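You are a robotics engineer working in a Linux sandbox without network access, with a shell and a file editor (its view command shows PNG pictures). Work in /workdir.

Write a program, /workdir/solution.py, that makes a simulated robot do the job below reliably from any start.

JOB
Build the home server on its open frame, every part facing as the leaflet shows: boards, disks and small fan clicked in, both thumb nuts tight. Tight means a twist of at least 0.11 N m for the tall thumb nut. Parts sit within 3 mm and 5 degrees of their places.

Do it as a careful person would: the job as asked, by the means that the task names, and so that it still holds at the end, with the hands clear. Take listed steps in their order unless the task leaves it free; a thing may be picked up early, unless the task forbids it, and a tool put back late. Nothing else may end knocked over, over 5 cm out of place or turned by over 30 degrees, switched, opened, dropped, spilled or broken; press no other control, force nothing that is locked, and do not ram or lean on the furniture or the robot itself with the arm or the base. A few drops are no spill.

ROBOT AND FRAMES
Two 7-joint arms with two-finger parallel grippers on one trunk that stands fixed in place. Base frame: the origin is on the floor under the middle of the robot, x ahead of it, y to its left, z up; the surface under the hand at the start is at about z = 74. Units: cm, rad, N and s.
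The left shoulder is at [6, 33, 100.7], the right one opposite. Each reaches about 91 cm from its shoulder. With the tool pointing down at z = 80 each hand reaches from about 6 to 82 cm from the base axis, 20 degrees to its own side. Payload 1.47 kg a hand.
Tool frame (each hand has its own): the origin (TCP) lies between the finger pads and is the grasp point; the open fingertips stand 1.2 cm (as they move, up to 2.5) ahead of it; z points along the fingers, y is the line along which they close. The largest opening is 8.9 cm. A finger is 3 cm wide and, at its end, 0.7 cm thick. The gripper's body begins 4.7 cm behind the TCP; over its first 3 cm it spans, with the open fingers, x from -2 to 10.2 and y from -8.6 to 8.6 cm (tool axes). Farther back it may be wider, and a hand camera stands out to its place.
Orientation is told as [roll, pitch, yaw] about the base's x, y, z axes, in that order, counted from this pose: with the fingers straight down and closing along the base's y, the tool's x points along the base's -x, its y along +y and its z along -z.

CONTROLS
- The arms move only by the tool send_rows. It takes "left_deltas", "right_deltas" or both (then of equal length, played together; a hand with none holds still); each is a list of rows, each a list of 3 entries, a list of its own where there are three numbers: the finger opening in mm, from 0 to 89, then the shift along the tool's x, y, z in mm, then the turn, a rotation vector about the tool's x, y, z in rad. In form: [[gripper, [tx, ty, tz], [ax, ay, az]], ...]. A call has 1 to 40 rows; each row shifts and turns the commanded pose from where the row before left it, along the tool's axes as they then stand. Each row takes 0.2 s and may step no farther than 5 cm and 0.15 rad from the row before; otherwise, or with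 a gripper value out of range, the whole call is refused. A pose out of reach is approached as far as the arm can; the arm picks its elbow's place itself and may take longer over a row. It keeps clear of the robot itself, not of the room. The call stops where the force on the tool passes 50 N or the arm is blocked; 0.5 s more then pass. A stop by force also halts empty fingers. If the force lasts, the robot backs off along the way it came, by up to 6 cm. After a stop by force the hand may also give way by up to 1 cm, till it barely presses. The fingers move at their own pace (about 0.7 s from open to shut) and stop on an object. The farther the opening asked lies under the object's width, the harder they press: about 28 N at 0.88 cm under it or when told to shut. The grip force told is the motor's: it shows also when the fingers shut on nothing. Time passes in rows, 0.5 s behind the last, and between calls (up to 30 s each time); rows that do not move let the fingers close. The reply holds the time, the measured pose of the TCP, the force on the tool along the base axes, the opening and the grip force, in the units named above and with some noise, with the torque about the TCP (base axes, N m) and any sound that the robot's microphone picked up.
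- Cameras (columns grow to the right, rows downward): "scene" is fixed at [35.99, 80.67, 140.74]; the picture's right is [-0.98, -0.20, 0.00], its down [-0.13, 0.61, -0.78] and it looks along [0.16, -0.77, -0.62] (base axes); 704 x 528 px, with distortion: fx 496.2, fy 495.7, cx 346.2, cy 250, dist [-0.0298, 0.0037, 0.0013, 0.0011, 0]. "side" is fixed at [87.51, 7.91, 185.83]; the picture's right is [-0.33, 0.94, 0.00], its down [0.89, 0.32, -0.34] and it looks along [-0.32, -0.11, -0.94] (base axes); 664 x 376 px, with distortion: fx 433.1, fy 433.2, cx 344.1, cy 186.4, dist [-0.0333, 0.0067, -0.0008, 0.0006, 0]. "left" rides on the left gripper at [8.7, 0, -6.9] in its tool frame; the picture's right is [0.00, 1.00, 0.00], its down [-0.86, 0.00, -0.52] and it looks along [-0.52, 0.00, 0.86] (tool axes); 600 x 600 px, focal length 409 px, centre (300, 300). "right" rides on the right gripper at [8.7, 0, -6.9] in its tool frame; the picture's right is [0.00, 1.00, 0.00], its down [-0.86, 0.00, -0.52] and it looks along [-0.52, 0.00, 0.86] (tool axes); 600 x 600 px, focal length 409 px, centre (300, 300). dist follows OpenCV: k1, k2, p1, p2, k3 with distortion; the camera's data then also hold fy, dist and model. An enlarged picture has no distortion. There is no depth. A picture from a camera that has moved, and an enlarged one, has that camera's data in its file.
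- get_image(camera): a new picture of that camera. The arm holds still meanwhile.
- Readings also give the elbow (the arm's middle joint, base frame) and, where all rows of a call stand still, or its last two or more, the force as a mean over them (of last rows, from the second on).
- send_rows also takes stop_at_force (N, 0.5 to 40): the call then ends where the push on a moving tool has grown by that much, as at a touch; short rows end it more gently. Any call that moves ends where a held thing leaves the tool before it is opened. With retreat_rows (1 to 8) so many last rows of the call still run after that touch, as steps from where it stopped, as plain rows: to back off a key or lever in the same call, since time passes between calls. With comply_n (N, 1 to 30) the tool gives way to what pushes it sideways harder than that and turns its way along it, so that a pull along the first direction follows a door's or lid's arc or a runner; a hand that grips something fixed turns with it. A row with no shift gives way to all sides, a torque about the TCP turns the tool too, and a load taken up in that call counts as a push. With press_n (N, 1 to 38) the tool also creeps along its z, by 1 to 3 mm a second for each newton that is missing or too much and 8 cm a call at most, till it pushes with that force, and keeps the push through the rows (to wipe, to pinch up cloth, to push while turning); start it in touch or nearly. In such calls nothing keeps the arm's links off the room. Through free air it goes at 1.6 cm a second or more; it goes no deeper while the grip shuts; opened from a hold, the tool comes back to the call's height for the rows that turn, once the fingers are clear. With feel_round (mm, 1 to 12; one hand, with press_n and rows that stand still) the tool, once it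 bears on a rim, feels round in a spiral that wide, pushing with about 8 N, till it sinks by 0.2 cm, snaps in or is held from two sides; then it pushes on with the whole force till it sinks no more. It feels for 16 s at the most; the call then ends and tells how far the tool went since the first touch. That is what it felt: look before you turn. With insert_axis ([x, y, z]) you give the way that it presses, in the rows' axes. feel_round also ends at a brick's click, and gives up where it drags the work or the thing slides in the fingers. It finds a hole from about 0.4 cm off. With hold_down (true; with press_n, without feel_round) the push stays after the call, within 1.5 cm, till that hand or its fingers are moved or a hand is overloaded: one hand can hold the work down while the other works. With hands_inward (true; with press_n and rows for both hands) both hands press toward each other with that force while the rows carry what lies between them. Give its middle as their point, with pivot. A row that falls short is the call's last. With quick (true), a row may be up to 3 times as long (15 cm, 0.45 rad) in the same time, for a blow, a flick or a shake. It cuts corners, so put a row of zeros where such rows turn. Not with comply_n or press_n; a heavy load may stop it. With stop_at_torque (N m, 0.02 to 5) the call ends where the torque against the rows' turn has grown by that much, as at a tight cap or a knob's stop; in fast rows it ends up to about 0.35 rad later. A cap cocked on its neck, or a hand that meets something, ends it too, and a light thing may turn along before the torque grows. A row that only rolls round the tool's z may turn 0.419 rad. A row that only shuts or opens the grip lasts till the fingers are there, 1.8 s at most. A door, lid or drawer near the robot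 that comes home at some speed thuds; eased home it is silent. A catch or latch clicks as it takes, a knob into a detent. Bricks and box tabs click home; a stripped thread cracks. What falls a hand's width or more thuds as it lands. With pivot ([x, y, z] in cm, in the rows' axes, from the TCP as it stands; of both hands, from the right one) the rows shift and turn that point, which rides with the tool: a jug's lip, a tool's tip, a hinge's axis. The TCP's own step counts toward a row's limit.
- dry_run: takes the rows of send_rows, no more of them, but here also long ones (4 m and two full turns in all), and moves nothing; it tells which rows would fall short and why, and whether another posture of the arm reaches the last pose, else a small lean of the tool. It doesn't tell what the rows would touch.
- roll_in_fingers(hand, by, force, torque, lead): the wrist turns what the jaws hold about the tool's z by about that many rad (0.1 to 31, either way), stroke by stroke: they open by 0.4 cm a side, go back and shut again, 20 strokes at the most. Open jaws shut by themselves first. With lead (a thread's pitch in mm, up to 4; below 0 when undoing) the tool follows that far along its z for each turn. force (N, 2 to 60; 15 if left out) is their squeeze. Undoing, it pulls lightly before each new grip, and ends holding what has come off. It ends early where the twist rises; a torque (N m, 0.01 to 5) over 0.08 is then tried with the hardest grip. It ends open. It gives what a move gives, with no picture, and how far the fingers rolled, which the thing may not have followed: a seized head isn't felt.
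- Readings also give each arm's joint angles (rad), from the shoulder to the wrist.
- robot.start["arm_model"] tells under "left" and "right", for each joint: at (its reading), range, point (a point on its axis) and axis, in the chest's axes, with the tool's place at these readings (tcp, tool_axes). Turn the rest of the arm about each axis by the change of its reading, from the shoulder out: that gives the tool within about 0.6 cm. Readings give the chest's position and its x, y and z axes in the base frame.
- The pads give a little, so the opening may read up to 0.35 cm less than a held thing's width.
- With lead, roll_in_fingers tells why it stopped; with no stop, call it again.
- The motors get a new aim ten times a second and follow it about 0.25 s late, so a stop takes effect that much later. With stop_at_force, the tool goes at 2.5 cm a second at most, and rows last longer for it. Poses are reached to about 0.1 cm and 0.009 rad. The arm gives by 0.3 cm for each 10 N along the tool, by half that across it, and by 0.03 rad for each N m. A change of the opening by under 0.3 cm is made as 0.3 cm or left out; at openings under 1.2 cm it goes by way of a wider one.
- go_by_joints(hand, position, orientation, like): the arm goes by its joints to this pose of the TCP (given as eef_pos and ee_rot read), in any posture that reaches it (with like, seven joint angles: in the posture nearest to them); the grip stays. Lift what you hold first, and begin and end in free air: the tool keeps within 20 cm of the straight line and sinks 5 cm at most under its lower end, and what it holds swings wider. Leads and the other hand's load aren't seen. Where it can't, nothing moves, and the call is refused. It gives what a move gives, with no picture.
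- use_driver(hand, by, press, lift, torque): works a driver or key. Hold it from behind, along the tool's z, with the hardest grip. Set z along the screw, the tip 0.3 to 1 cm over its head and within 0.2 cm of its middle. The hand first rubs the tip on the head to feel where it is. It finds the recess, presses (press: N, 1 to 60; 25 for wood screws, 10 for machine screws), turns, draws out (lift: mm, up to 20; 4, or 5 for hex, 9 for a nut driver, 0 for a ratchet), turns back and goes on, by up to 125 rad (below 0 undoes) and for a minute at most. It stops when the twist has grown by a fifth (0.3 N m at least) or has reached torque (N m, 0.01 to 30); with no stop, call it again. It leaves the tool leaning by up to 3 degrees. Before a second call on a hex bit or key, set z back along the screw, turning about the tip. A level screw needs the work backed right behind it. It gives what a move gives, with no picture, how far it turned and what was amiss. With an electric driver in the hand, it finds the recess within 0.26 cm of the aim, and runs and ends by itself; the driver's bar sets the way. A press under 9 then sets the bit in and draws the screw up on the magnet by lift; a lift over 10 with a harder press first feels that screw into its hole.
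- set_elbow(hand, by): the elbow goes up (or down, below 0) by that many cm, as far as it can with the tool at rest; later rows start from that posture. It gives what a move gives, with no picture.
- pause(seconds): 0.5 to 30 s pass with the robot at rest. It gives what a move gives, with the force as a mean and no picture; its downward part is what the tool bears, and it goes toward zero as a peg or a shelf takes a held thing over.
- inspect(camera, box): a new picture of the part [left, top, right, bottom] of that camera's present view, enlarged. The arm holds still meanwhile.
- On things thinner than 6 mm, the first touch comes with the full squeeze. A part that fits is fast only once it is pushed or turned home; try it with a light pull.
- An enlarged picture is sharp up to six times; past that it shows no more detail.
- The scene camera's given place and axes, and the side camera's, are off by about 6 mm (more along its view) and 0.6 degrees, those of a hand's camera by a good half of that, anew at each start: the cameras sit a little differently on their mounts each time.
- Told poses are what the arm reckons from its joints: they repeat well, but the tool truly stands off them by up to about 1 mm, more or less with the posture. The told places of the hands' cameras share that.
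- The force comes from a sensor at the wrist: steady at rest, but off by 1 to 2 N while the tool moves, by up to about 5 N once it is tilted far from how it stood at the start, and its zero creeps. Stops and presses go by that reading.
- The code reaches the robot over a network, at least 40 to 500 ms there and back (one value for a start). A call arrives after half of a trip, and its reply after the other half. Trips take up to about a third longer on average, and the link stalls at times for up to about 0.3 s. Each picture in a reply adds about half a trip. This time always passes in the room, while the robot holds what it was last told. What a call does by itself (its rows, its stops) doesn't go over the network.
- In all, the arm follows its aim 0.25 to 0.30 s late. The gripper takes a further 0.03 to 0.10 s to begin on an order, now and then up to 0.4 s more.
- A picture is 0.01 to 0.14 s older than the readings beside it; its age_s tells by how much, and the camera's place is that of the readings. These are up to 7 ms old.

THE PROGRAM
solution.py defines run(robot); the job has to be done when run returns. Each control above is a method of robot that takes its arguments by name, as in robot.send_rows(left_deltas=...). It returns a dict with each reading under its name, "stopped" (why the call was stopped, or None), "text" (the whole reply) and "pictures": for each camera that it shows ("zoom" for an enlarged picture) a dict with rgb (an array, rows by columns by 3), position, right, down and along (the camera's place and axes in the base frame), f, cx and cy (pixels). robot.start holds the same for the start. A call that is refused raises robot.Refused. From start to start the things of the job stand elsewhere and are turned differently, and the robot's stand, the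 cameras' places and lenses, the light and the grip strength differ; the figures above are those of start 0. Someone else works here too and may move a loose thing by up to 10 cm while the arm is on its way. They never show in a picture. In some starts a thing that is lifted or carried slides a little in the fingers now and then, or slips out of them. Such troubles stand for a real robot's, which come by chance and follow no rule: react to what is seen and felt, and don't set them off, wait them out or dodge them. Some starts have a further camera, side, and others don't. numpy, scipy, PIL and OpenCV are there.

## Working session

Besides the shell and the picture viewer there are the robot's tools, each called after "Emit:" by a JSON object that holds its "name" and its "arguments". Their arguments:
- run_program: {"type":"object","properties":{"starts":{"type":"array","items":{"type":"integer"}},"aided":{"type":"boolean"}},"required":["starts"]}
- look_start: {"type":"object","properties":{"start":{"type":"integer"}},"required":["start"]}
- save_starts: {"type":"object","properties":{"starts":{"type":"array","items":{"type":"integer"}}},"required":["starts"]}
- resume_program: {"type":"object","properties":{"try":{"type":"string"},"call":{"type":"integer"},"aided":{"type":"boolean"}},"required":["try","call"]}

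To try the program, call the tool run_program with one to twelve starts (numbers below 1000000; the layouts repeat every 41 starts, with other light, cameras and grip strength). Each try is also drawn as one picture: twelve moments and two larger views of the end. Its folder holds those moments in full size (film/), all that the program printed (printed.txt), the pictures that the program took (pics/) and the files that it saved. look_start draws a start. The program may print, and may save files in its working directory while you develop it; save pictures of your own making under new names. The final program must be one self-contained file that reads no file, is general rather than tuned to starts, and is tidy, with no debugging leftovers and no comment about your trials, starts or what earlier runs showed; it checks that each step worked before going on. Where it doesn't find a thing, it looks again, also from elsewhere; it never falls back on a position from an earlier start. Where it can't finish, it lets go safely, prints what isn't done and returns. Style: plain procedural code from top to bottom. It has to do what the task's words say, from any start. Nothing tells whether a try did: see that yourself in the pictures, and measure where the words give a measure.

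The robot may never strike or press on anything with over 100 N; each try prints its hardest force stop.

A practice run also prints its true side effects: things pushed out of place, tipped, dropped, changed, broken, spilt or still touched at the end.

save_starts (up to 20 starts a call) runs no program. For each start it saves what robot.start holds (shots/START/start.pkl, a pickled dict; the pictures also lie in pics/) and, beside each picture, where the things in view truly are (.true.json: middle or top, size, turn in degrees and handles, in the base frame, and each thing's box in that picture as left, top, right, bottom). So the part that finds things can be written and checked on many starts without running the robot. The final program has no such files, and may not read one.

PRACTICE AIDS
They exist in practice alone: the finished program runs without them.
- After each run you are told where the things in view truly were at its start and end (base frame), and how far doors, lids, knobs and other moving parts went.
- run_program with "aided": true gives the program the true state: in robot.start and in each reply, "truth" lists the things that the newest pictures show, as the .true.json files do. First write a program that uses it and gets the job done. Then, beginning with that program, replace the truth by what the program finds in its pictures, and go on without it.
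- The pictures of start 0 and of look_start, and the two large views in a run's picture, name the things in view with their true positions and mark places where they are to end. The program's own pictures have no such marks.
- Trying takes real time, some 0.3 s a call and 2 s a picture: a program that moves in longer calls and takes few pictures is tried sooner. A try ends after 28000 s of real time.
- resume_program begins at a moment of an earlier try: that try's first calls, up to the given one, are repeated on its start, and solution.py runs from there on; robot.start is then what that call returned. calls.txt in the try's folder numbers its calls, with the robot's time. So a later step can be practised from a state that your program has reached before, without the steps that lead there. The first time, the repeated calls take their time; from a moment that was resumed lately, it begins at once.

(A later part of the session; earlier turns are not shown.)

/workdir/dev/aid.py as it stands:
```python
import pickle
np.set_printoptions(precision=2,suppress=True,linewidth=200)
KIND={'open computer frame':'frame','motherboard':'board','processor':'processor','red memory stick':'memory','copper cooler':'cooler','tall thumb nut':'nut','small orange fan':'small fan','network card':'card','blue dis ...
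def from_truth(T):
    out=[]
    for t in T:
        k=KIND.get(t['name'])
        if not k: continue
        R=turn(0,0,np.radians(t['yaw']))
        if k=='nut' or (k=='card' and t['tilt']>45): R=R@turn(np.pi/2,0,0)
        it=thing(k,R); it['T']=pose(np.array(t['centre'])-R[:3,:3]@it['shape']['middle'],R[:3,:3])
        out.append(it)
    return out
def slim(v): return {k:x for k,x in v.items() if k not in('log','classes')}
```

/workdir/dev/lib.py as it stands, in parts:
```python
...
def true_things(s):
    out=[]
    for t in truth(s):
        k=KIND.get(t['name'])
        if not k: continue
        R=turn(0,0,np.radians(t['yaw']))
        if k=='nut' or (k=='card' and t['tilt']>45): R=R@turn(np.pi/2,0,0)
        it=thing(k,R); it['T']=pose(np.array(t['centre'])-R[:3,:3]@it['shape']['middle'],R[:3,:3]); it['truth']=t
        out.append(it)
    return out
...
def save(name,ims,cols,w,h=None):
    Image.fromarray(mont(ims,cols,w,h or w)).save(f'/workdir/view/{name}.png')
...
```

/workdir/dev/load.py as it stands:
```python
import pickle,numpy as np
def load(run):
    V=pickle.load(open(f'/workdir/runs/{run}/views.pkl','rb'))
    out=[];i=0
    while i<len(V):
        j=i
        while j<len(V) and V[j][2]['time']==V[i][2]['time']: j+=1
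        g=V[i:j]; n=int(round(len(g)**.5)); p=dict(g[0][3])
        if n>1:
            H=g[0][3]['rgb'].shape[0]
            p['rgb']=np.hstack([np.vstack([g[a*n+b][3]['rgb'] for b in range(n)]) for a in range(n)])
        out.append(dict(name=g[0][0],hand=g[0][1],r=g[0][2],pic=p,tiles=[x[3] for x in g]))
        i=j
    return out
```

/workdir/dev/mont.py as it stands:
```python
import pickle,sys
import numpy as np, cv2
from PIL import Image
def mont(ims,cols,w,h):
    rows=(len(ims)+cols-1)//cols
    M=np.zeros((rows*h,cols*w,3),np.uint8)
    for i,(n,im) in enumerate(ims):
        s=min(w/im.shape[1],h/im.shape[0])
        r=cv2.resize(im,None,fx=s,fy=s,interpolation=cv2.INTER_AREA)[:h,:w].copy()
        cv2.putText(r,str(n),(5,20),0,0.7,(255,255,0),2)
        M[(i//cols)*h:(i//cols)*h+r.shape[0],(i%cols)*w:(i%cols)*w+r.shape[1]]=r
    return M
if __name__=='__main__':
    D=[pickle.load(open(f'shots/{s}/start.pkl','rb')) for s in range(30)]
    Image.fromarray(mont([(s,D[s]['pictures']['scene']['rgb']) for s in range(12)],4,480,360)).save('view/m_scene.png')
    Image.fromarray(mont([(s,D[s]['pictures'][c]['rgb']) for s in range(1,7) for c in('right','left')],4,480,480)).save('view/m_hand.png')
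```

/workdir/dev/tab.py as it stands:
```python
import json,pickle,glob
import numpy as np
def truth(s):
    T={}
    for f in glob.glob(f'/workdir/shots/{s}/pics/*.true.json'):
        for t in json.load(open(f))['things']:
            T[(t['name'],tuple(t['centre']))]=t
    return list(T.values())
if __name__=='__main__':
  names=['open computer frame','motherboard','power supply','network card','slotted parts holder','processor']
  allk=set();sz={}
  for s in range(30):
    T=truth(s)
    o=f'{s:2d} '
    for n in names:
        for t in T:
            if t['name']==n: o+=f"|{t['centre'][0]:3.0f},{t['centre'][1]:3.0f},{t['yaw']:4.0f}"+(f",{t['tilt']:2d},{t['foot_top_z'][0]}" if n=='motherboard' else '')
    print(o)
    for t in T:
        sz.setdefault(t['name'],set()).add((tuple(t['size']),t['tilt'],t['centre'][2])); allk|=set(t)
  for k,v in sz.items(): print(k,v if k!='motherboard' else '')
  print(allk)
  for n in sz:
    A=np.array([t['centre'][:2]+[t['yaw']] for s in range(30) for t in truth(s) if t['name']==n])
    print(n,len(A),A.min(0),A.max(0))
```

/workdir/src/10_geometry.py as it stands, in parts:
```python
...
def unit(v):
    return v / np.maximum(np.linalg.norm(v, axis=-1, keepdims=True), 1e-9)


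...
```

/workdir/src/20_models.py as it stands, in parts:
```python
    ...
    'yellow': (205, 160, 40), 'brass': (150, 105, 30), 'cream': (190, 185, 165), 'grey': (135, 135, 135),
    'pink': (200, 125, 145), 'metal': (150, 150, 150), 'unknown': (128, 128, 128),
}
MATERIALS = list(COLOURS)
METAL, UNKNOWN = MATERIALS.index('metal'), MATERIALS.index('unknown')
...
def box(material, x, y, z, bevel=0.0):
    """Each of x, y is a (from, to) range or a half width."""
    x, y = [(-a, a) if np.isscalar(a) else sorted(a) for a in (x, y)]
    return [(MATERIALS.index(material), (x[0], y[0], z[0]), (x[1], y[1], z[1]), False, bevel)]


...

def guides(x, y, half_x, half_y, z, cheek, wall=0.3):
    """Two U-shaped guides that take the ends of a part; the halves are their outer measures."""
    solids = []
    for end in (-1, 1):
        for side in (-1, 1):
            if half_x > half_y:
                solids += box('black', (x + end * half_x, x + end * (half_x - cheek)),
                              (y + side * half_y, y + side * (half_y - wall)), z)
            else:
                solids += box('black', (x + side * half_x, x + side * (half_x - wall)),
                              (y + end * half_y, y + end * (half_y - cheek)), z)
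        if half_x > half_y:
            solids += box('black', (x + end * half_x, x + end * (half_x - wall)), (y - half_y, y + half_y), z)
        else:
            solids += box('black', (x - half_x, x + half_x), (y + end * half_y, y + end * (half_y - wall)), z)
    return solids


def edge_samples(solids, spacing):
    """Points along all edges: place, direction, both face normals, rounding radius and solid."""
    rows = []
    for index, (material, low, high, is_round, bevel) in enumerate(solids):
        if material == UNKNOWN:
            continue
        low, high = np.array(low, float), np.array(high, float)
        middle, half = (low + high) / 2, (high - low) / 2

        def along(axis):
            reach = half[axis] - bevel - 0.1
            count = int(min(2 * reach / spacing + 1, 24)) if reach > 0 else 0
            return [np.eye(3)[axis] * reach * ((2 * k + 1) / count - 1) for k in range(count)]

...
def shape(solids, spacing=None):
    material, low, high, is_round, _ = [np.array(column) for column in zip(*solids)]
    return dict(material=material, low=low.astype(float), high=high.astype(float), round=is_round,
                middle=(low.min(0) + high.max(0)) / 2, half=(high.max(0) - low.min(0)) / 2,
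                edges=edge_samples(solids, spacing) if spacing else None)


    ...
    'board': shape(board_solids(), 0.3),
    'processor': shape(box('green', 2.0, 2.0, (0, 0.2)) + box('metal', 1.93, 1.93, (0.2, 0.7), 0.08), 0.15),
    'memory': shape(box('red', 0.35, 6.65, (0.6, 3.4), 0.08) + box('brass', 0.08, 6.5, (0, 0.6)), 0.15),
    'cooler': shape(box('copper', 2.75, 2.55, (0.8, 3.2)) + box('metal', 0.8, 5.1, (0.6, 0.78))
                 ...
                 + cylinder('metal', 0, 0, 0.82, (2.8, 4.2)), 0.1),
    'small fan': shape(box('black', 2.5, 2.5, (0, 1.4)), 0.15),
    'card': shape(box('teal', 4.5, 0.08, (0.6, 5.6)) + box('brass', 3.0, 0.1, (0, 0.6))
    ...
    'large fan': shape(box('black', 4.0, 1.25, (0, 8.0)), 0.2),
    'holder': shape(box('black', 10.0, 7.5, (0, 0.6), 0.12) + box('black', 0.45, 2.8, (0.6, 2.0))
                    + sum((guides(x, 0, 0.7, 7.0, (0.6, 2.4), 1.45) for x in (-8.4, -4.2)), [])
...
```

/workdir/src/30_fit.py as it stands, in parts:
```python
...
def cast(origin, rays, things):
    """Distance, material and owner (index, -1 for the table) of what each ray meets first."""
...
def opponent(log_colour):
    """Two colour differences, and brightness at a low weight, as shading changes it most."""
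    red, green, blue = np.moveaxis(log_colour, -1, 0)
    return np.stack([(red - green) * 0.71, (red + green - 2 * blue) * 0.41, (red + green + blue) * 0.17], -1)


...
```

Emit:
{"name": "run_program", "arguments": {"starts": [0,8,10,13,22,24], "aided": true}}

```text
start 0: the program ran to its end; ended at 89 s after 46 calls; force stops 0; side effects: none; picture: runs/011_start0/film.png
truly, at the start (base frame, cm): open computer frame middle [60.1, -3.7, 75.7], turned -96.0 degrees; processor middle [44.5, 24.9, 75.3], turned -73.0 degrees; copper cooler middle [46.0, 41.1, 75.8], turned -18.0 degrees; large case fan middle [59.1, -41.2, 78.0], turned -99.0 degrees; large case fan middle [55.7, -30.5, 78.0], turned -93.0 degrees; power supply middle [78.6, -30.5, 78.1], turned -126.0 degrees; motherboard middle [62.9, 25.5, 77.0], turned -92.0 degrees; small orange fan middle [35.0, 34.8, 74.7], turned -29.0 degrees; tall thumb nut middle [36.3, 21.6, 74.8], turned -79.0 degrees; tall thumb nut middle [42.6, 2.4, 74.8], turned -57.0 degrees; red memory stick middle [44.7, -25.2, 76.3], turned -89.0 degrees; blue disk middle [44.9, -37.8, 78.1], turned -89.0 degrees; red memory stick middle [44.8, -29.4, 76.3], turned -89.0 degrees; blue disk middle [45.0, -42.0, 78.1], turned -89.0 degrees; network card middle [54.8, -55.8, 74.7], turned -150.0 degrees; slotted parts holder middle [44.9, -33.6, 75.2], turned -89.0 degrees
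truly, at the end (base frame, cm): open computer frame middle [60.1, -3.7, 75.7], turned -96.0 degrees; processor middle [44.5, 24.9, 75.3], turned -73.0 degrees; copper cooler middle [46.0, 41.1, 75.8], turned -18.0 degrees; large case fan middle [59.1, -41.2, 78.0], turned -99.0 degrees; large case fan middle [55.7, -30.5, 78.0], turned -93.0 degrees; power supply middle [78.6, -30.5, 78.1], turned -126.0 degrees; motherboard middle [62.9, 25.5, 77.0], turned -92.0 degrees; small orange fan middle [35.0, 34.8, 74.7], turned -29.0 degrees; tall thumb nut middle [36.3, 21.6, 74.8], turned -79.0 degrees; tall thumb nut middle [42.6, 2.4, 74.8], turned -57.0 degrees; red memory stick middle [44.7, -25.2, 76.3], turned -89.0 degrees; blue disk middle [44.9, -37.8, 78.1], turned -89.0 degrees; red memory stick middle [44.8, -29.4, 76.3], turned -89.0 degrees; blue disk middle [45.0, -42.0, 78.1], turned -89.0 degrees; network card middle [54.8, -55.8, 74.7], turned -150.0 degrees; pink foam pad middle [56.6, 24.6, 74.7], turned -88.0 degrees
16 44.7
right [-0.04 -0.1  -0.27] [ 0.41 -0.29 -1.35] [60.19 -3.84 74.12] -96.66
left [0.08 0.26 0.1 ] [-2.04 -0.41 -1.24] [60.13 -3.76 74.12] -96.63
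88.4

start 8: the program ran to its end; ended at 77 s after 46 calls; force stops 0; side effects: none; picture: runs/011_start8/film.png
truly, at the start (base frame, cm): open computer frame middle [60.1, 17.5, 75.7], turned 96.0 degrees; processor middle [37.9, 36.6, 75.3], turned -72.0 degrees; copper cooler middle [36.2, 46.3, 75.8], turned -125.0 degrees; large case fan middle [61.9, -8.8, 78.0], turned -105.0 degrees; large case fan middle [73.2, -13.1, 78.0], turned -69.0 degrees; power supply middle [42.3, 12.5, 78.1], turned 178.0 degrees; motherboard middle [59.1, 51.6, 77.1], turned 120.0 degrees; small orange fan middle [40.4, 28.9, 74.7], turned -42.0 degrees; tall thumb nut middle [37.4, -4.5, 74.8], turned 26.0 degrees; tall thumb nut middle [40.0, 58.2, 74.8], turned -58.0 degrees; red memory stick middle [45.0, -12.0, 76.3], turned -101.0 degrees; blue disk middle [42.6, -24.4, 78.1], turned -101.0 degrees; red memory stick middle [44.2, -16.2, 76.3], turned -101.0 degrees; blue disk middle [41.8, -28.5, 78.1], turned -101.0 degrees; network card middle [51.0, -25.3, 75.2], turned -114.0 degrees; pink foam pad middle [54.9, 44.9, 74.7], turned -114.0 degrees
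truly, at the end (base frame, cm): open computer frame middle [60.1, 17.5, 75.7], turned 96.0 degrees; processor middle [37.9, 36.6, 75.3], turned -72.0 degrees; copper cooler middle [36.2, 46.3, 75.8], turned -125.0 degrees; large case fan middle [61.9, -8.8, 78.0], turned -105.0 degrees; large case fan middle [73.2, -13.1, 78.0], turned -69.0 degrees; power supply middle [42.3, 12.5, 78.1], turned 178.0 degrees; motherboard middle [59.1, 51.6, 77.1], turned 120.0 degrees; small orange fan middle [40.4, 28.9, 74.7], turned -42.0 degrees; tall thumb nut middle [37.4, -4.5, 74.8], turned 26.0 degrees; tall thumb nut middle [40.0, 58.2, 74.8], turned -58.0 degrees; red memory stick middle [45.0, -12.0, 76.3], turned -101.0 degrees; blue disk middle [42.6, -24.4, 78.1], turned -101.0 degrees; red memory stick middle [44.2, -16.2, 76.3], turned -101.0 degrees; blue disk middle [41.8, -28.5, 78.1], turned -101.0 degrees; network card middle [51.0, -25.3, 75.2], turned -114.0 degrees; pink foam pad middle [54.9, 44.9, 74.7], turned -114.0 degrees
15 38.1
right [-0.27 -0.3   0.38] [ 1.52 -9.15 -2.48] [59.99 17.46 74.13] 96.27
left [-0.2  -0.02  0.23] [-0.04  0.84  0.04] [60.04 17.5  74.13] 96.23
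76.7

start 10: the program ran to its end; ended at 72 s after 46 calls; force stops 0; side effects: none; picture: runs/011_start10/film.png
truly, at the start (base frame, cm): open computer frame middle [69.6, 7.2, 75.7], turned -85.0 degrees; processor middle [47.5, 22.3, 75.3], turned -98.0 degrees; copper cooler middle [50.4, 35.6, 75.8], turned -80.0 degrees; large case fan middle [69.3, -33.6, 78.0], turned -116.0 degrees; large case fan middle [88.8, -15.6, 78.0], turned -89.0 degrees; power supply middle [91.8, -31.3, 78.1], turned -172.0 degrees; motherboard middle [73.1, 48.3, 75.7], turned 87.0 degrees; small orange fan middle [46.3, 46.6, 74.7], turned -106.0 degrees; tall thumb nut middle [45.6, 5.6, 74.8], turned -91.0 degrees; tall thumb nut middle [50.3, -9.2, 74.8], turned -29.0 degrees; red memory stick middle [52.5, -16.4, 76.3], turned -96.0 degrees; blue disk middle [51.2, -28.9, 78.1], turned -96.0 degrees; red memory stick middle [52.1, -20.6, 76.3], turned -96.0 degrees; blue disk middle [50.8, -33.1, 78.1], turned -96.0 degrees; network card middle [76.2, -14.2, 74.7], turned 179.0 degrees; pink foam pad middle [65.8, 33.7, 74.7], turned -101.0 degrees
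truly, at the end (base frame, cm): open computer frame middle [69.6, 7.2, 75.7], turned -85.0 degrees; processor middle [47.5, 22.3, 75.3], turned -98.0 degrees; copper cooler middle [50.4, 35.6, 75.8], turned -80.0 degrees; large case fan middle [69.3, -33.6, 78.0], turned -116.0 degrees; large case fan middle [88.8, -15.6, 78.0], turned -89.0 degrees; power supply middle [91.8, -31.3, 78.1], turned -172.0 degrees; motherboard middle [73.1, 48.3, 75.7], turned 87.0 degrees; small orange fan middle [46.3, 46.6, 74.7], turned -106.0 degrees; tall thumb nut middle [45.6, 5.6, 74.8], turned -91.0 degrees; tall thumb nut middle [50.3, -9.2, 74.8], turned -29.0 degrees; red memory stick middle [52.5, -16.4, 76.3], turned -96.0 degrees; blue disk middle [51.2, -28.9, 78.1], turned -96.0 degrees; red memory stick middle [52.1, -20.6, 76.3], turned -96.0 degrees; blue disk middle [50.8, -33.1, 78.1], turned -96.0 degrees; network card middle [76.2, -14.2, 74.7], turned 179.0 degrees; pink foam pad middle [65.8, 33.7, 74.7], turned -101.0 degrees
15 36.7
right [-0.01 -0.13 -0.09] [0.52 1.48 0.74] [69.69  7.12 74.12] -85.09
left [0.06 0.27 0.25] [ 1.35 -0.06 -0.28] [69.68  7.13 74.13] -85.14
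71.8

start 13: the program ran to its end; ended at 76 s after 45 calls; force stops 0; side effects: none; picture: runs/011_start13/film.png
truly, at the start (base frame, cm): open computer frame middle [70.2, 1.8, 75.7], turned -86.0 degrees; processor middle [49.1, 17.4, 75.3], turned -58.0 degrees; copper cooler middle [53.4, 30.0, 75.8], turned -104.0 degrees; large case fan middle [68.5, -32.6, 78.0], turned -62.0 degrees; large case fan middle [76.8, -38.6, 78.0], turned -75.0 degrees; power supply middle [74.2, -23.2, 78.1], turned 79.0 degrees; motherboard middle [74.2, 30.3, 77.1], turned 85.0 degrees; small orange fan middle [51.6, 45.6, 74.7], turned 59.0 degrees; tall thumb nut middle [53.1, 36.5, 74.8], turned -98.0 degrees; tall thumb nut middle [45.9, -3.5, 74.8], turned -174.0 degrees; red memory stick middle [52.4, -24.7, 76.3], turned -86.0 degrees; blue disk middle [53.3, -37.2, 78.1], turned -86.0 degrees; red memory stick middle [52.7, -28.9, 76.3], turned -86.0 degrees; blue disk middle [53.6, -41.4, 78.1], turned -86.0 degrees; network card middle [48.6, -33.1, 77.9], turned 13.0 degrees; slotted parts holder middle [53.0, -33.0, 75.2], turned -86.0 degrees
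truly, at the end (base frame, cm): open computer frame middle [70.2, 1.8, 75.7], turned -86.0 degrees; processor middle [49.1, 17.4, 75.3], turned -58.0 degrees; copper cooler middle [53.4, 30.0, 75.8], turned -104.0 degrees; large case fan middle [68.5, -32.6, 78.0], turned -62.0 degrees; large case fan middle [76.8, -38.6, 78.0], turned -75.0 degrees; power supply middle [74.2, -23.2, 78.1], turned 79.0 degrees; motherboard middle [74.2, 30.3, 77.1], turned 85.0 degrees; small orange fan middle [51.6, 45.6, 74.7], turned 59.0 degrees; tall thumb nut middle [53.1, 36.5, 74.8], turned -98.0 degrees; tall thumb nut middle [45.9, -3.5, 74.8], turned -174.0 degrees; red memory stick middle [52.4, -24.7, 76.3], turned -86.0 degrees; blue disk middle [53.3, -37.2, 78.1], turned -86.0 degrees; red memory stick middle [52.7, -28.9, 76.3], turned -86.0 degrees; blue disk middle [53.6, -41.4, 78.1], turned -86.0 degrees; network card middle [48.6, -33.1, 77.9], turned 13.0 degrees; pink foam pad middle [69.1, 28.1, 74.7], turned -86.0 degrees
16 38.6
right [ 0.02 -0.3   0.55] [-3.11  1.17 -0.63] [70.21  1.86 74.13] -85.95
left [0.12 0.06 0.86] [-0.09  4.37  1.69] [70.31  1.92 74.13] -85.65
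75.8

start 22: the program ran to its end; ended at 70 s after 46 calls; force stops 0; side effects: none; picture: runs/011_start22/film.png
truly, at the start (base frame, cm): open computer frame middle [52.5, 16.0, 75.7], turned 177.0 degrees; processor middle [47.4, 34.3, 75.3], turned -76.0 degrees; copper cooler middle [41.5, 46.7, 75.8], turned -122.0 degrees; large case fan middle [59.5, -22.5, 78.0], turned -90.0 degrees; large case fan middle [74.3, -18.1, 78.0], turned -74.0 degrees; power supply middle [81.8, 3.4, 78.1], turned 142.0 degrees; motherboard middle [53.0, 66.4, 76.5], turned -50.0 degrees; small orange fan middle [46.1, 60.8, 74.7], turned -104.0 degrees; tall thumb nut middle [45.3, -2.6, 74.8], turned 22.0 degrees; tall thumb nut middle [37.5, 37.6, 74.8], turned -177.0 degrees; red memory stick middle [47.1, -11.7, 76.3], turned -111.0 degrees; blue disk middle [42.5, -23.4, 78.1], turned -111.0 degrees; red memory stick middle [45.6, -15.6, 76.3], turned -111.0 degrees; blue disk middle [41.0, -27.3, 78.1], turned -111.0 degrees; network card middle [65.7, -6.5, 74.7], turned -109.0 degrees; slotted parts holder middle [44.1, -19.5, 75.2], turned -111.0 degrees
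truly, at the end (base frame, cm): open computer frame middle [52.5, 16.0, 75.7], turned 177.0 degrees; processor middle [47.4, 34.3, 75.3], turned -76.0 degrees; copper cooler middle [41.5, 46.7, 75.8], turned -122.0 degrees; large case fan middle [59.5, -22.5, 78.0], turned -90.0 degrees; large case fan middle [74.3, -18.1, 78.0], turned -74.0 degrees; power supply middle [81.8, 3.4, 78.1], turned 142.0 degrees; motherboard middle [53.0, 66.4, 76.5], turned -50.0 degrees; small orange fan middle [46.1, 60.8, 74.7], turned -104.0 degrees; tall thumb nut middle [45.3, -2.6, 74.8], turned 22.0 degrees; tall thumb nut middle [37.5, 37.6, 74.8], turned -177.0 degrees; red memory stick middle [47.1, -11.7, 76.3], turned -111.0 degrees; blue disk middle [42.5, -23.4, 78.1], turned -111.0 degrees; red memory stick middle [45.6, -15.6, 76.3], turned -111.0 degrees; blue disk middle [41.0, -27.3, 78.1], turned -111.0 degrees; network card middle [65.7, -6.5, 74.7], turned -109.0 degrees; pink foam pad middle [60.6, 46.5, 74.7], turned -104.0 degrees
16 34.3
right [ 0.26 -0.14 -0.04] [-0.75  4.27  0.99] [52.44 16.05 74.13] 177.26
left [ 0.04 -0.25  0.71] [2.08 3.62 0.94] [52.48 16.03 74.13] 177.28
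69.7

start 24: the program ran to its end; ended at 74 s after 46 calls; force stops 0; side effects: none; picture: runs/011_start24/film.png
truly, at the start (base frame, cm): open computer frame middle [51.8, -2.0, 75.7], turned -89.0 degrees; processor middle [34.3, 11.7, 75.3], turned -93.0 degrees; copper cooler middle [36.1, 28.5, 75.8], turned -58.0 degrees; large case fan middle [52.3, -30.9, 78.0], turned -111.0 degrees; large case fan middle [63.0, -29.3, 78.0], turned -58.0 degrees; power supply middle [76.8, -10.8, 78.1], turned -159.0 degrees; motherboard middle [53.5, 25.0, 77.1], turned -90.0 degrees; small orange fan middle [34.3, 43.2, 74.7], turned 89.0 degrees; tall thumb nut middle [65.4, 21.8, 74.8], turned -83.0 degrees; tall thumb nut middle [34.8, 2.2, 74.8], turned 48.0 degrees; red memory stick middle [38.9, -32.4, 76.3], turned -86.0 degrees; blue disk middle [39.9, -44.9, 78.1], turned -86.0 degrees; red memory stick middle [39.2, -36.5, 76.3], turned -86.0 degrees; blue disk middle [40.2, -49.1, 78.1], turned -86.0 degrees; network card middle [26.4, -37.3, 74.7], turned -96.0 degrees; black foam pad middle [34.3, 11.7, 74.5], turned -93.0 degrees
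truly, at the end (base frame, cm): open computer frame middle [51.8, -2.0, 75.7], turned -89.0 degrees; processor middle [34.3, 11.7, 75.3], turned -93.0 degrees; copper cooler middle [36.1, 28.5, 75.8], turned -58.0 degrees; large case fan middle [52.3, -30.9, 78.0], turned -111.0 degrees; large case fan middle [63.0, -29.3, 78.0], turned -58.0 degrees; power supply middle [76.8, -10.8, 78.1], turned -159.0 degrees; motherboard middle [53.5, 25.0, 77.1], turned -90.0 degrees; small orange fan middle [34.3, 43.2, 74.7], turned 89.0 degrees; tall thumb nut middle [65.4, 21.8, 74.8], turned -83.0 degrees; tall thumb nut middle [34.8, 2.2, 74.8], turned 48.0 degrees; red memory stick middle [38.9, -32.4, 76.3], turned -86.0 degrees; blue disk middle [39.9, -44.9, 78.1], turned -86.0 degrees; red memory stick middle [39.2, -36.5, 76.3], turned -86.0 degrees; blue disk middle [40.2, -49.1, 78.1], turned -86.0 degrees; network card middle [26.4, -37.3, 74.7], turned -96.0 degrees; black foam pad middle [34.3, 11.7, 74.5], turned -93.0 degrees
15 38.8
right [ 0.01 -0.39 -0.49] [-1.41  0.23  2.78] [51.83 -1.97 74.12] -88.8
left [ 0.    0.11 -0.03] [-1.43 -2.5  -1.44] [51.81 -1.96 74.12] -88.79
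73.5
```

```bash
cd /workdir/dev && cat >> lib.py <<'E'
def survey_of(run):
    d=pickle.load(open(f'/workdir/runs/{run}/survey.pkl','rb'))
    for v in d['views']: v['log']=np.log(v['rgb'].astype(np.float32)+8)
    return d
E
python3 -c "
from lib import *
save('a',[(i,v['rgb']) for i,v in enumerate(survey_of('011_start13')['views'])],4,420)"
```

```text
(no output)
```

View /workdir/view/a.png

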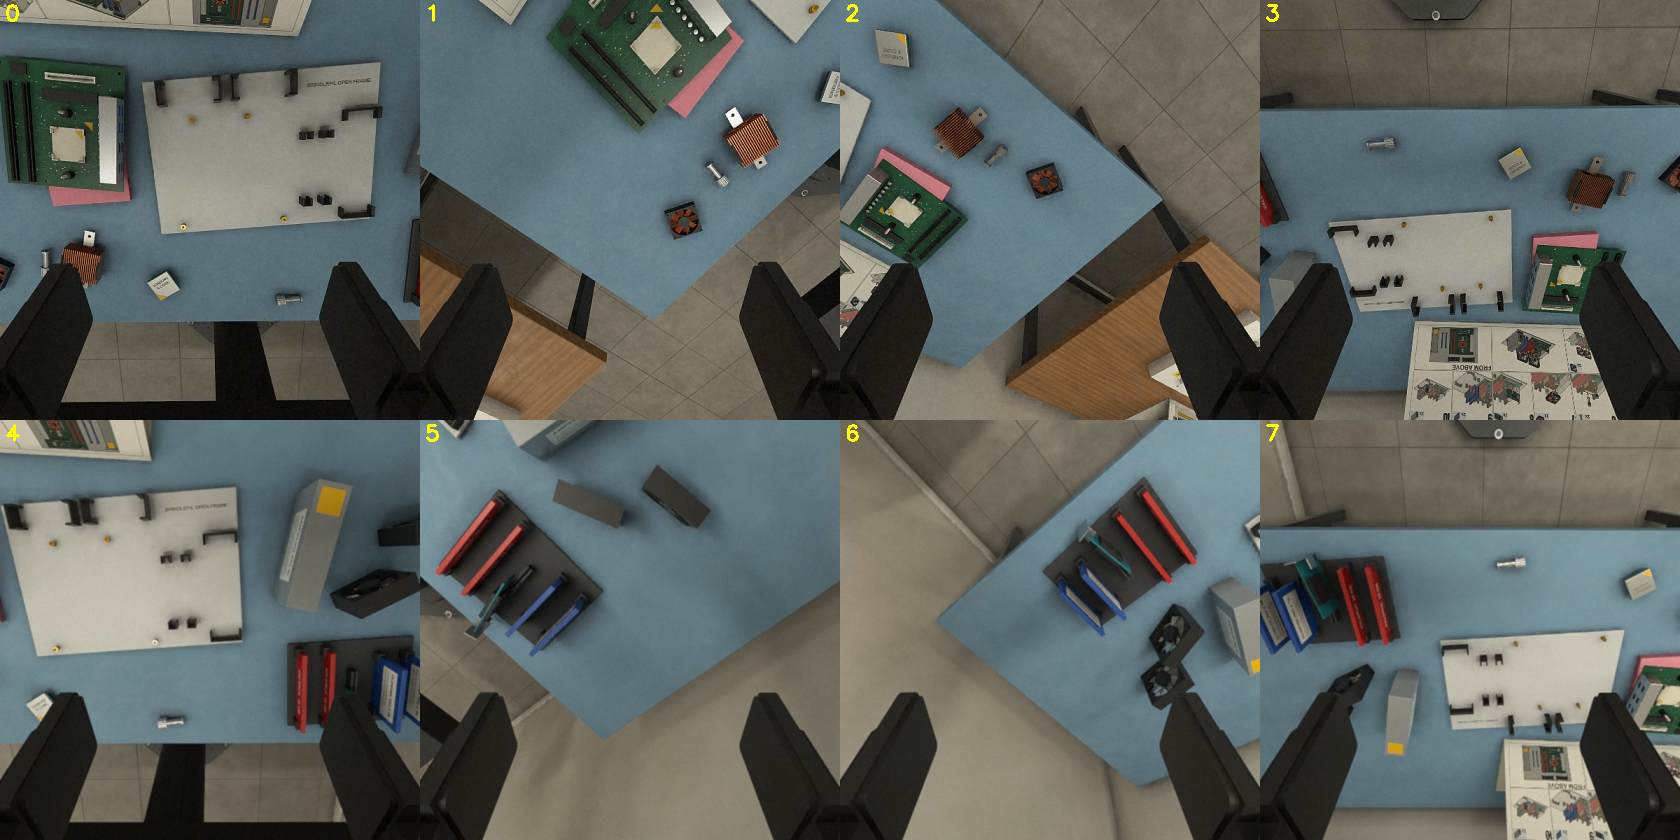

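```bash
cd /workdir && python3 - <<'E'
p='src/20_models.py'; s=open(p).read()
s=s.replace('''def guides(''','''def mark(material, x, y, z):
    """A patch of colour on a face, whose outline is not exact."""
    return box(material, x, y, (z - 0.02, z + 0.01), None)


def guides(''')
s=s.replace("        if material == UNKNOWN:\n","        if material == UNKNOWN or bevel is None:\n")
s=s.replace("box('metal', 1.93, 1.93, (0.2, 0.7), 0.08), 0.15)","box('metal', 1.93, 1.93, (0.2, 0.7), 0.08)\n                       + mark('yellow', (-1.8, -1.0), (-1.8, -1.0), 0.7), 0.15)")
s=s.replace("shape(box('black', 2.5, 2.5, (0, 1.4)), 0.15)","shape(box('black', 2.5, 2.5, (0, 1.4)) + mark('copper', 1.6, 1.6, 1.4)\n                       + mark('black', 0.75, 0.75, 1.401), 0.15)")
s=s.replace("""    'holder': shape""","""    'leaflet': shape(box('paper', 21.0, (0, 0.3), (0.5, 30.3)), 1.0),
    'pad': shape(box('pink', 6.0, 6.0, (0, 1.4)), 0.5),
    'holder': shape""")
s=s.replace("'pink': (200, 125, 145), ","'pink': (200, 125, 145), 'paper': (170, 165, 150),\n    ")
open(p,'w').write(s)
for p in ('dev/aid.py','dev/lib.py'):
    s=open(p).read()
    s=s.replace("'slotted parts holder':'holder'","'slotted parts holder':'holder','pink foam pad':'pad'")
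    s=s.replace("R[:3,:3]@it['shape']['middle'],R[:3,:3])","R[:3,:3]@it['shape']['middle'],R[:3,:3])\n        if k=='frame': it['T'][2,3]=74\n        pass")
    s=s.replace("        pass; it['truth']=t","        it['truth']=t").replace("        pass\n","")
    open(p,'w').write(s)
E
cd dev && cat > t7.py <<'E'
from lib import *
acc={}
for s in (0,8,10,13,22,24):
    D=survey_of(f'011_start{s}'); W=true_things(s)
    if s==0: print([t for t in truth(s) if 'foam' in t['name']])
    for v in D['views']:
        g=np.mgrid[2:600:4,2:600:4][::-1].reshape(2,-1).T+.5
        rays=unit(np.c_[(g-v['centre'])/v['f'],np.ones(len(g))])@v['T'][:3,:3].T
        d,m,o=cast(v['T'][:3,3],rays,W+v['hands'])
        P=v['T'][:3,3]+d[:,None]*rays
        L=cv2.GaussianBlur(v['log'],(0,0),1)[2::4,2::4].reshape(-1,3); F=opponent(L)
        m2=m.reshape(150,150).astype(np.uint8); inner=(cv2.erode(m2,np.ones((2,2)))==cv2.dilate(m2,np.ones((2,2)))).ravel()
        tb=(m==0)&(P[:,0]>43)&(P[:,0]<72)&(abs(P[:,1]-5)<52)
        ref=np.median(F[tb],0); acc.setdefault('ref',[]).append(ref[None])
        acc.setdefault('table',[]).append(F[tb][::5]-ref)
        for i,it in enumerate(W):
            for k in set(it['shape']['material']):
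                acc.setdefault(it['kind'][:6]+' '+MATERIALS[k],[]).append(F[(o==i)&(m==k)&inner]-ref)
for k,a in acc.items():
    a=np.vstack(a)
    if len(a)>30: q=np.percentile(a,[15,50,85],axis=0); print(f'{k:14s}',len(a),' | '.join(' '.join(f'{x:5.2f}' for x in q[:,j]) for j in range(3)))
print(np.vstack(acc['ref']).reshape(6,2,4,3).mean(2).reshape(6,6))
E
python3 t7.py
```

```text
[]
ref            48 -0.16 -0.15 -0.13 | -0.21 -0.17 -0.15 |  2.38  2.43  2.49
table          37696 -0.01 -0.00  0.01 | -0.01  0.00  0.01 | -0.09 -0.00  0.05
frame white    73791  0.15  0.15  0.15 |  0.20  0.20  0.21 |  0.14  0.20  0.26
frame black    2187  0.13  0.15  0.16 |  0.18  0.20  0.22 | -0.67 -0.47 -0.14
frame brass    50  0.15  0.18  0.30 |  0.21  0.36  0.93 | -0.14  0.07  0.16
proces metal   1415  0.14  0.15  0.16 |  0.20  0.22  0.24 |  0.04  0.14  0.30
cooler metal   260  0.10  0.16  0.23 |  0.13  0.21  0.27 | -0.19 -0.02  0.24
cooler copper  2101  0.46  0.57  0.75 |  0.64  0.91  1.14 | -0.62 -0.39 -0.16
large  black   8853  0.07  0.14  0.16 |  0.09  0.19  0.21 | -0.72 -0.50 -0.26
power  yellow  650  0.30  0.31  0.33 |  1.13  1.43  1.64 | -0.15 -0.06  0.03
power  grey    8459  0.09  0.14  0.14 |  0.12  0.19  0.20 | -0.13 -0.01  0.11
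board black    2126 -0.13  0.10  0.15 |  0.19  0.21  0.22 | -0.75 -0.51 -0.34
board green    9852 -0.24 -0.12  0.02 |  0.19  0.20  0.23 | -0.45 -0.35 -0.16
board cream    1772  0.12  0.17  0.18 |  0.26  0.29  0.30 | -0.04  0.18  0.22
board metal    2672  0.01  0.15  0.17 |  0.15  0.21  0.25 | -0.37  0.06  0.29
board unknown  120 -0.15  0.02  0.11 |  0.16  0.20  0.24 | -0.66 -0.43 -0.05
small  black   717  0.07  0.16  0.49 |  0.08  0.20  0.57 | -0.53 -0.33 -0.24
small  copper  207  0.27  0.51  0.65 |  0.28  0.58  0.92 | -0.65 -0.37 -0.28
nut metal      585  0.06  0.14  0.15 |  0.07  0.18  0.21 | -0.11  0.03  0.22
memory red     3482  0.50  0.84  1.03 |  0.40  0.61  0.75 | -0.71 -0.40 -0.17
disk blue      3829 -0.17 -0.01  0.16 | -0.45 -0.22  0.21 | -0.56 -0.26 -0.06
card brass     41  0.20  0.29  0.32 |  0.55  0.82  1.15 | -0.21 -0.14  0.07
card black     832  0.09  0.15  0.16 |  0.15  0.20  0.22 | -0.55 -0.47 -0.28
card teal      1145 -0.45 -0.36 -0.11 | -0.21 -0.15  0.00 | -0.31 -0.22 -0.11
card metal     231 -0.02  0.12  0.17 | -0.01  0.15  0.25 | -0.27 -0.08  0.05
holder black   9593  0.13  0.15  0.17 |  0.16  0.18  0.20 | -0.64 -0.44 -0.31
pad pink       3321  0.46  0.47  0.47 |  0.29  0.30  0.30 |  0.07  0.10  0.16
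[[-0.23  -0.307  2.424 -0.155 -0.218  2.431]
 [-0.142 -0.171  2.478 -0.132 -0.154  2.483]
 [-0.131 -0.17   2.38  -0.157 -0.187  2.495]
 [-0.145 -0.143  2.433 -0.136 -0.126  2.497]
 [-0.162 -0.171  2.389 -0.161 -0.187  2.422]
 [-0.154 -0.178  2.358 -0.133 -0.161  2.403]]
```

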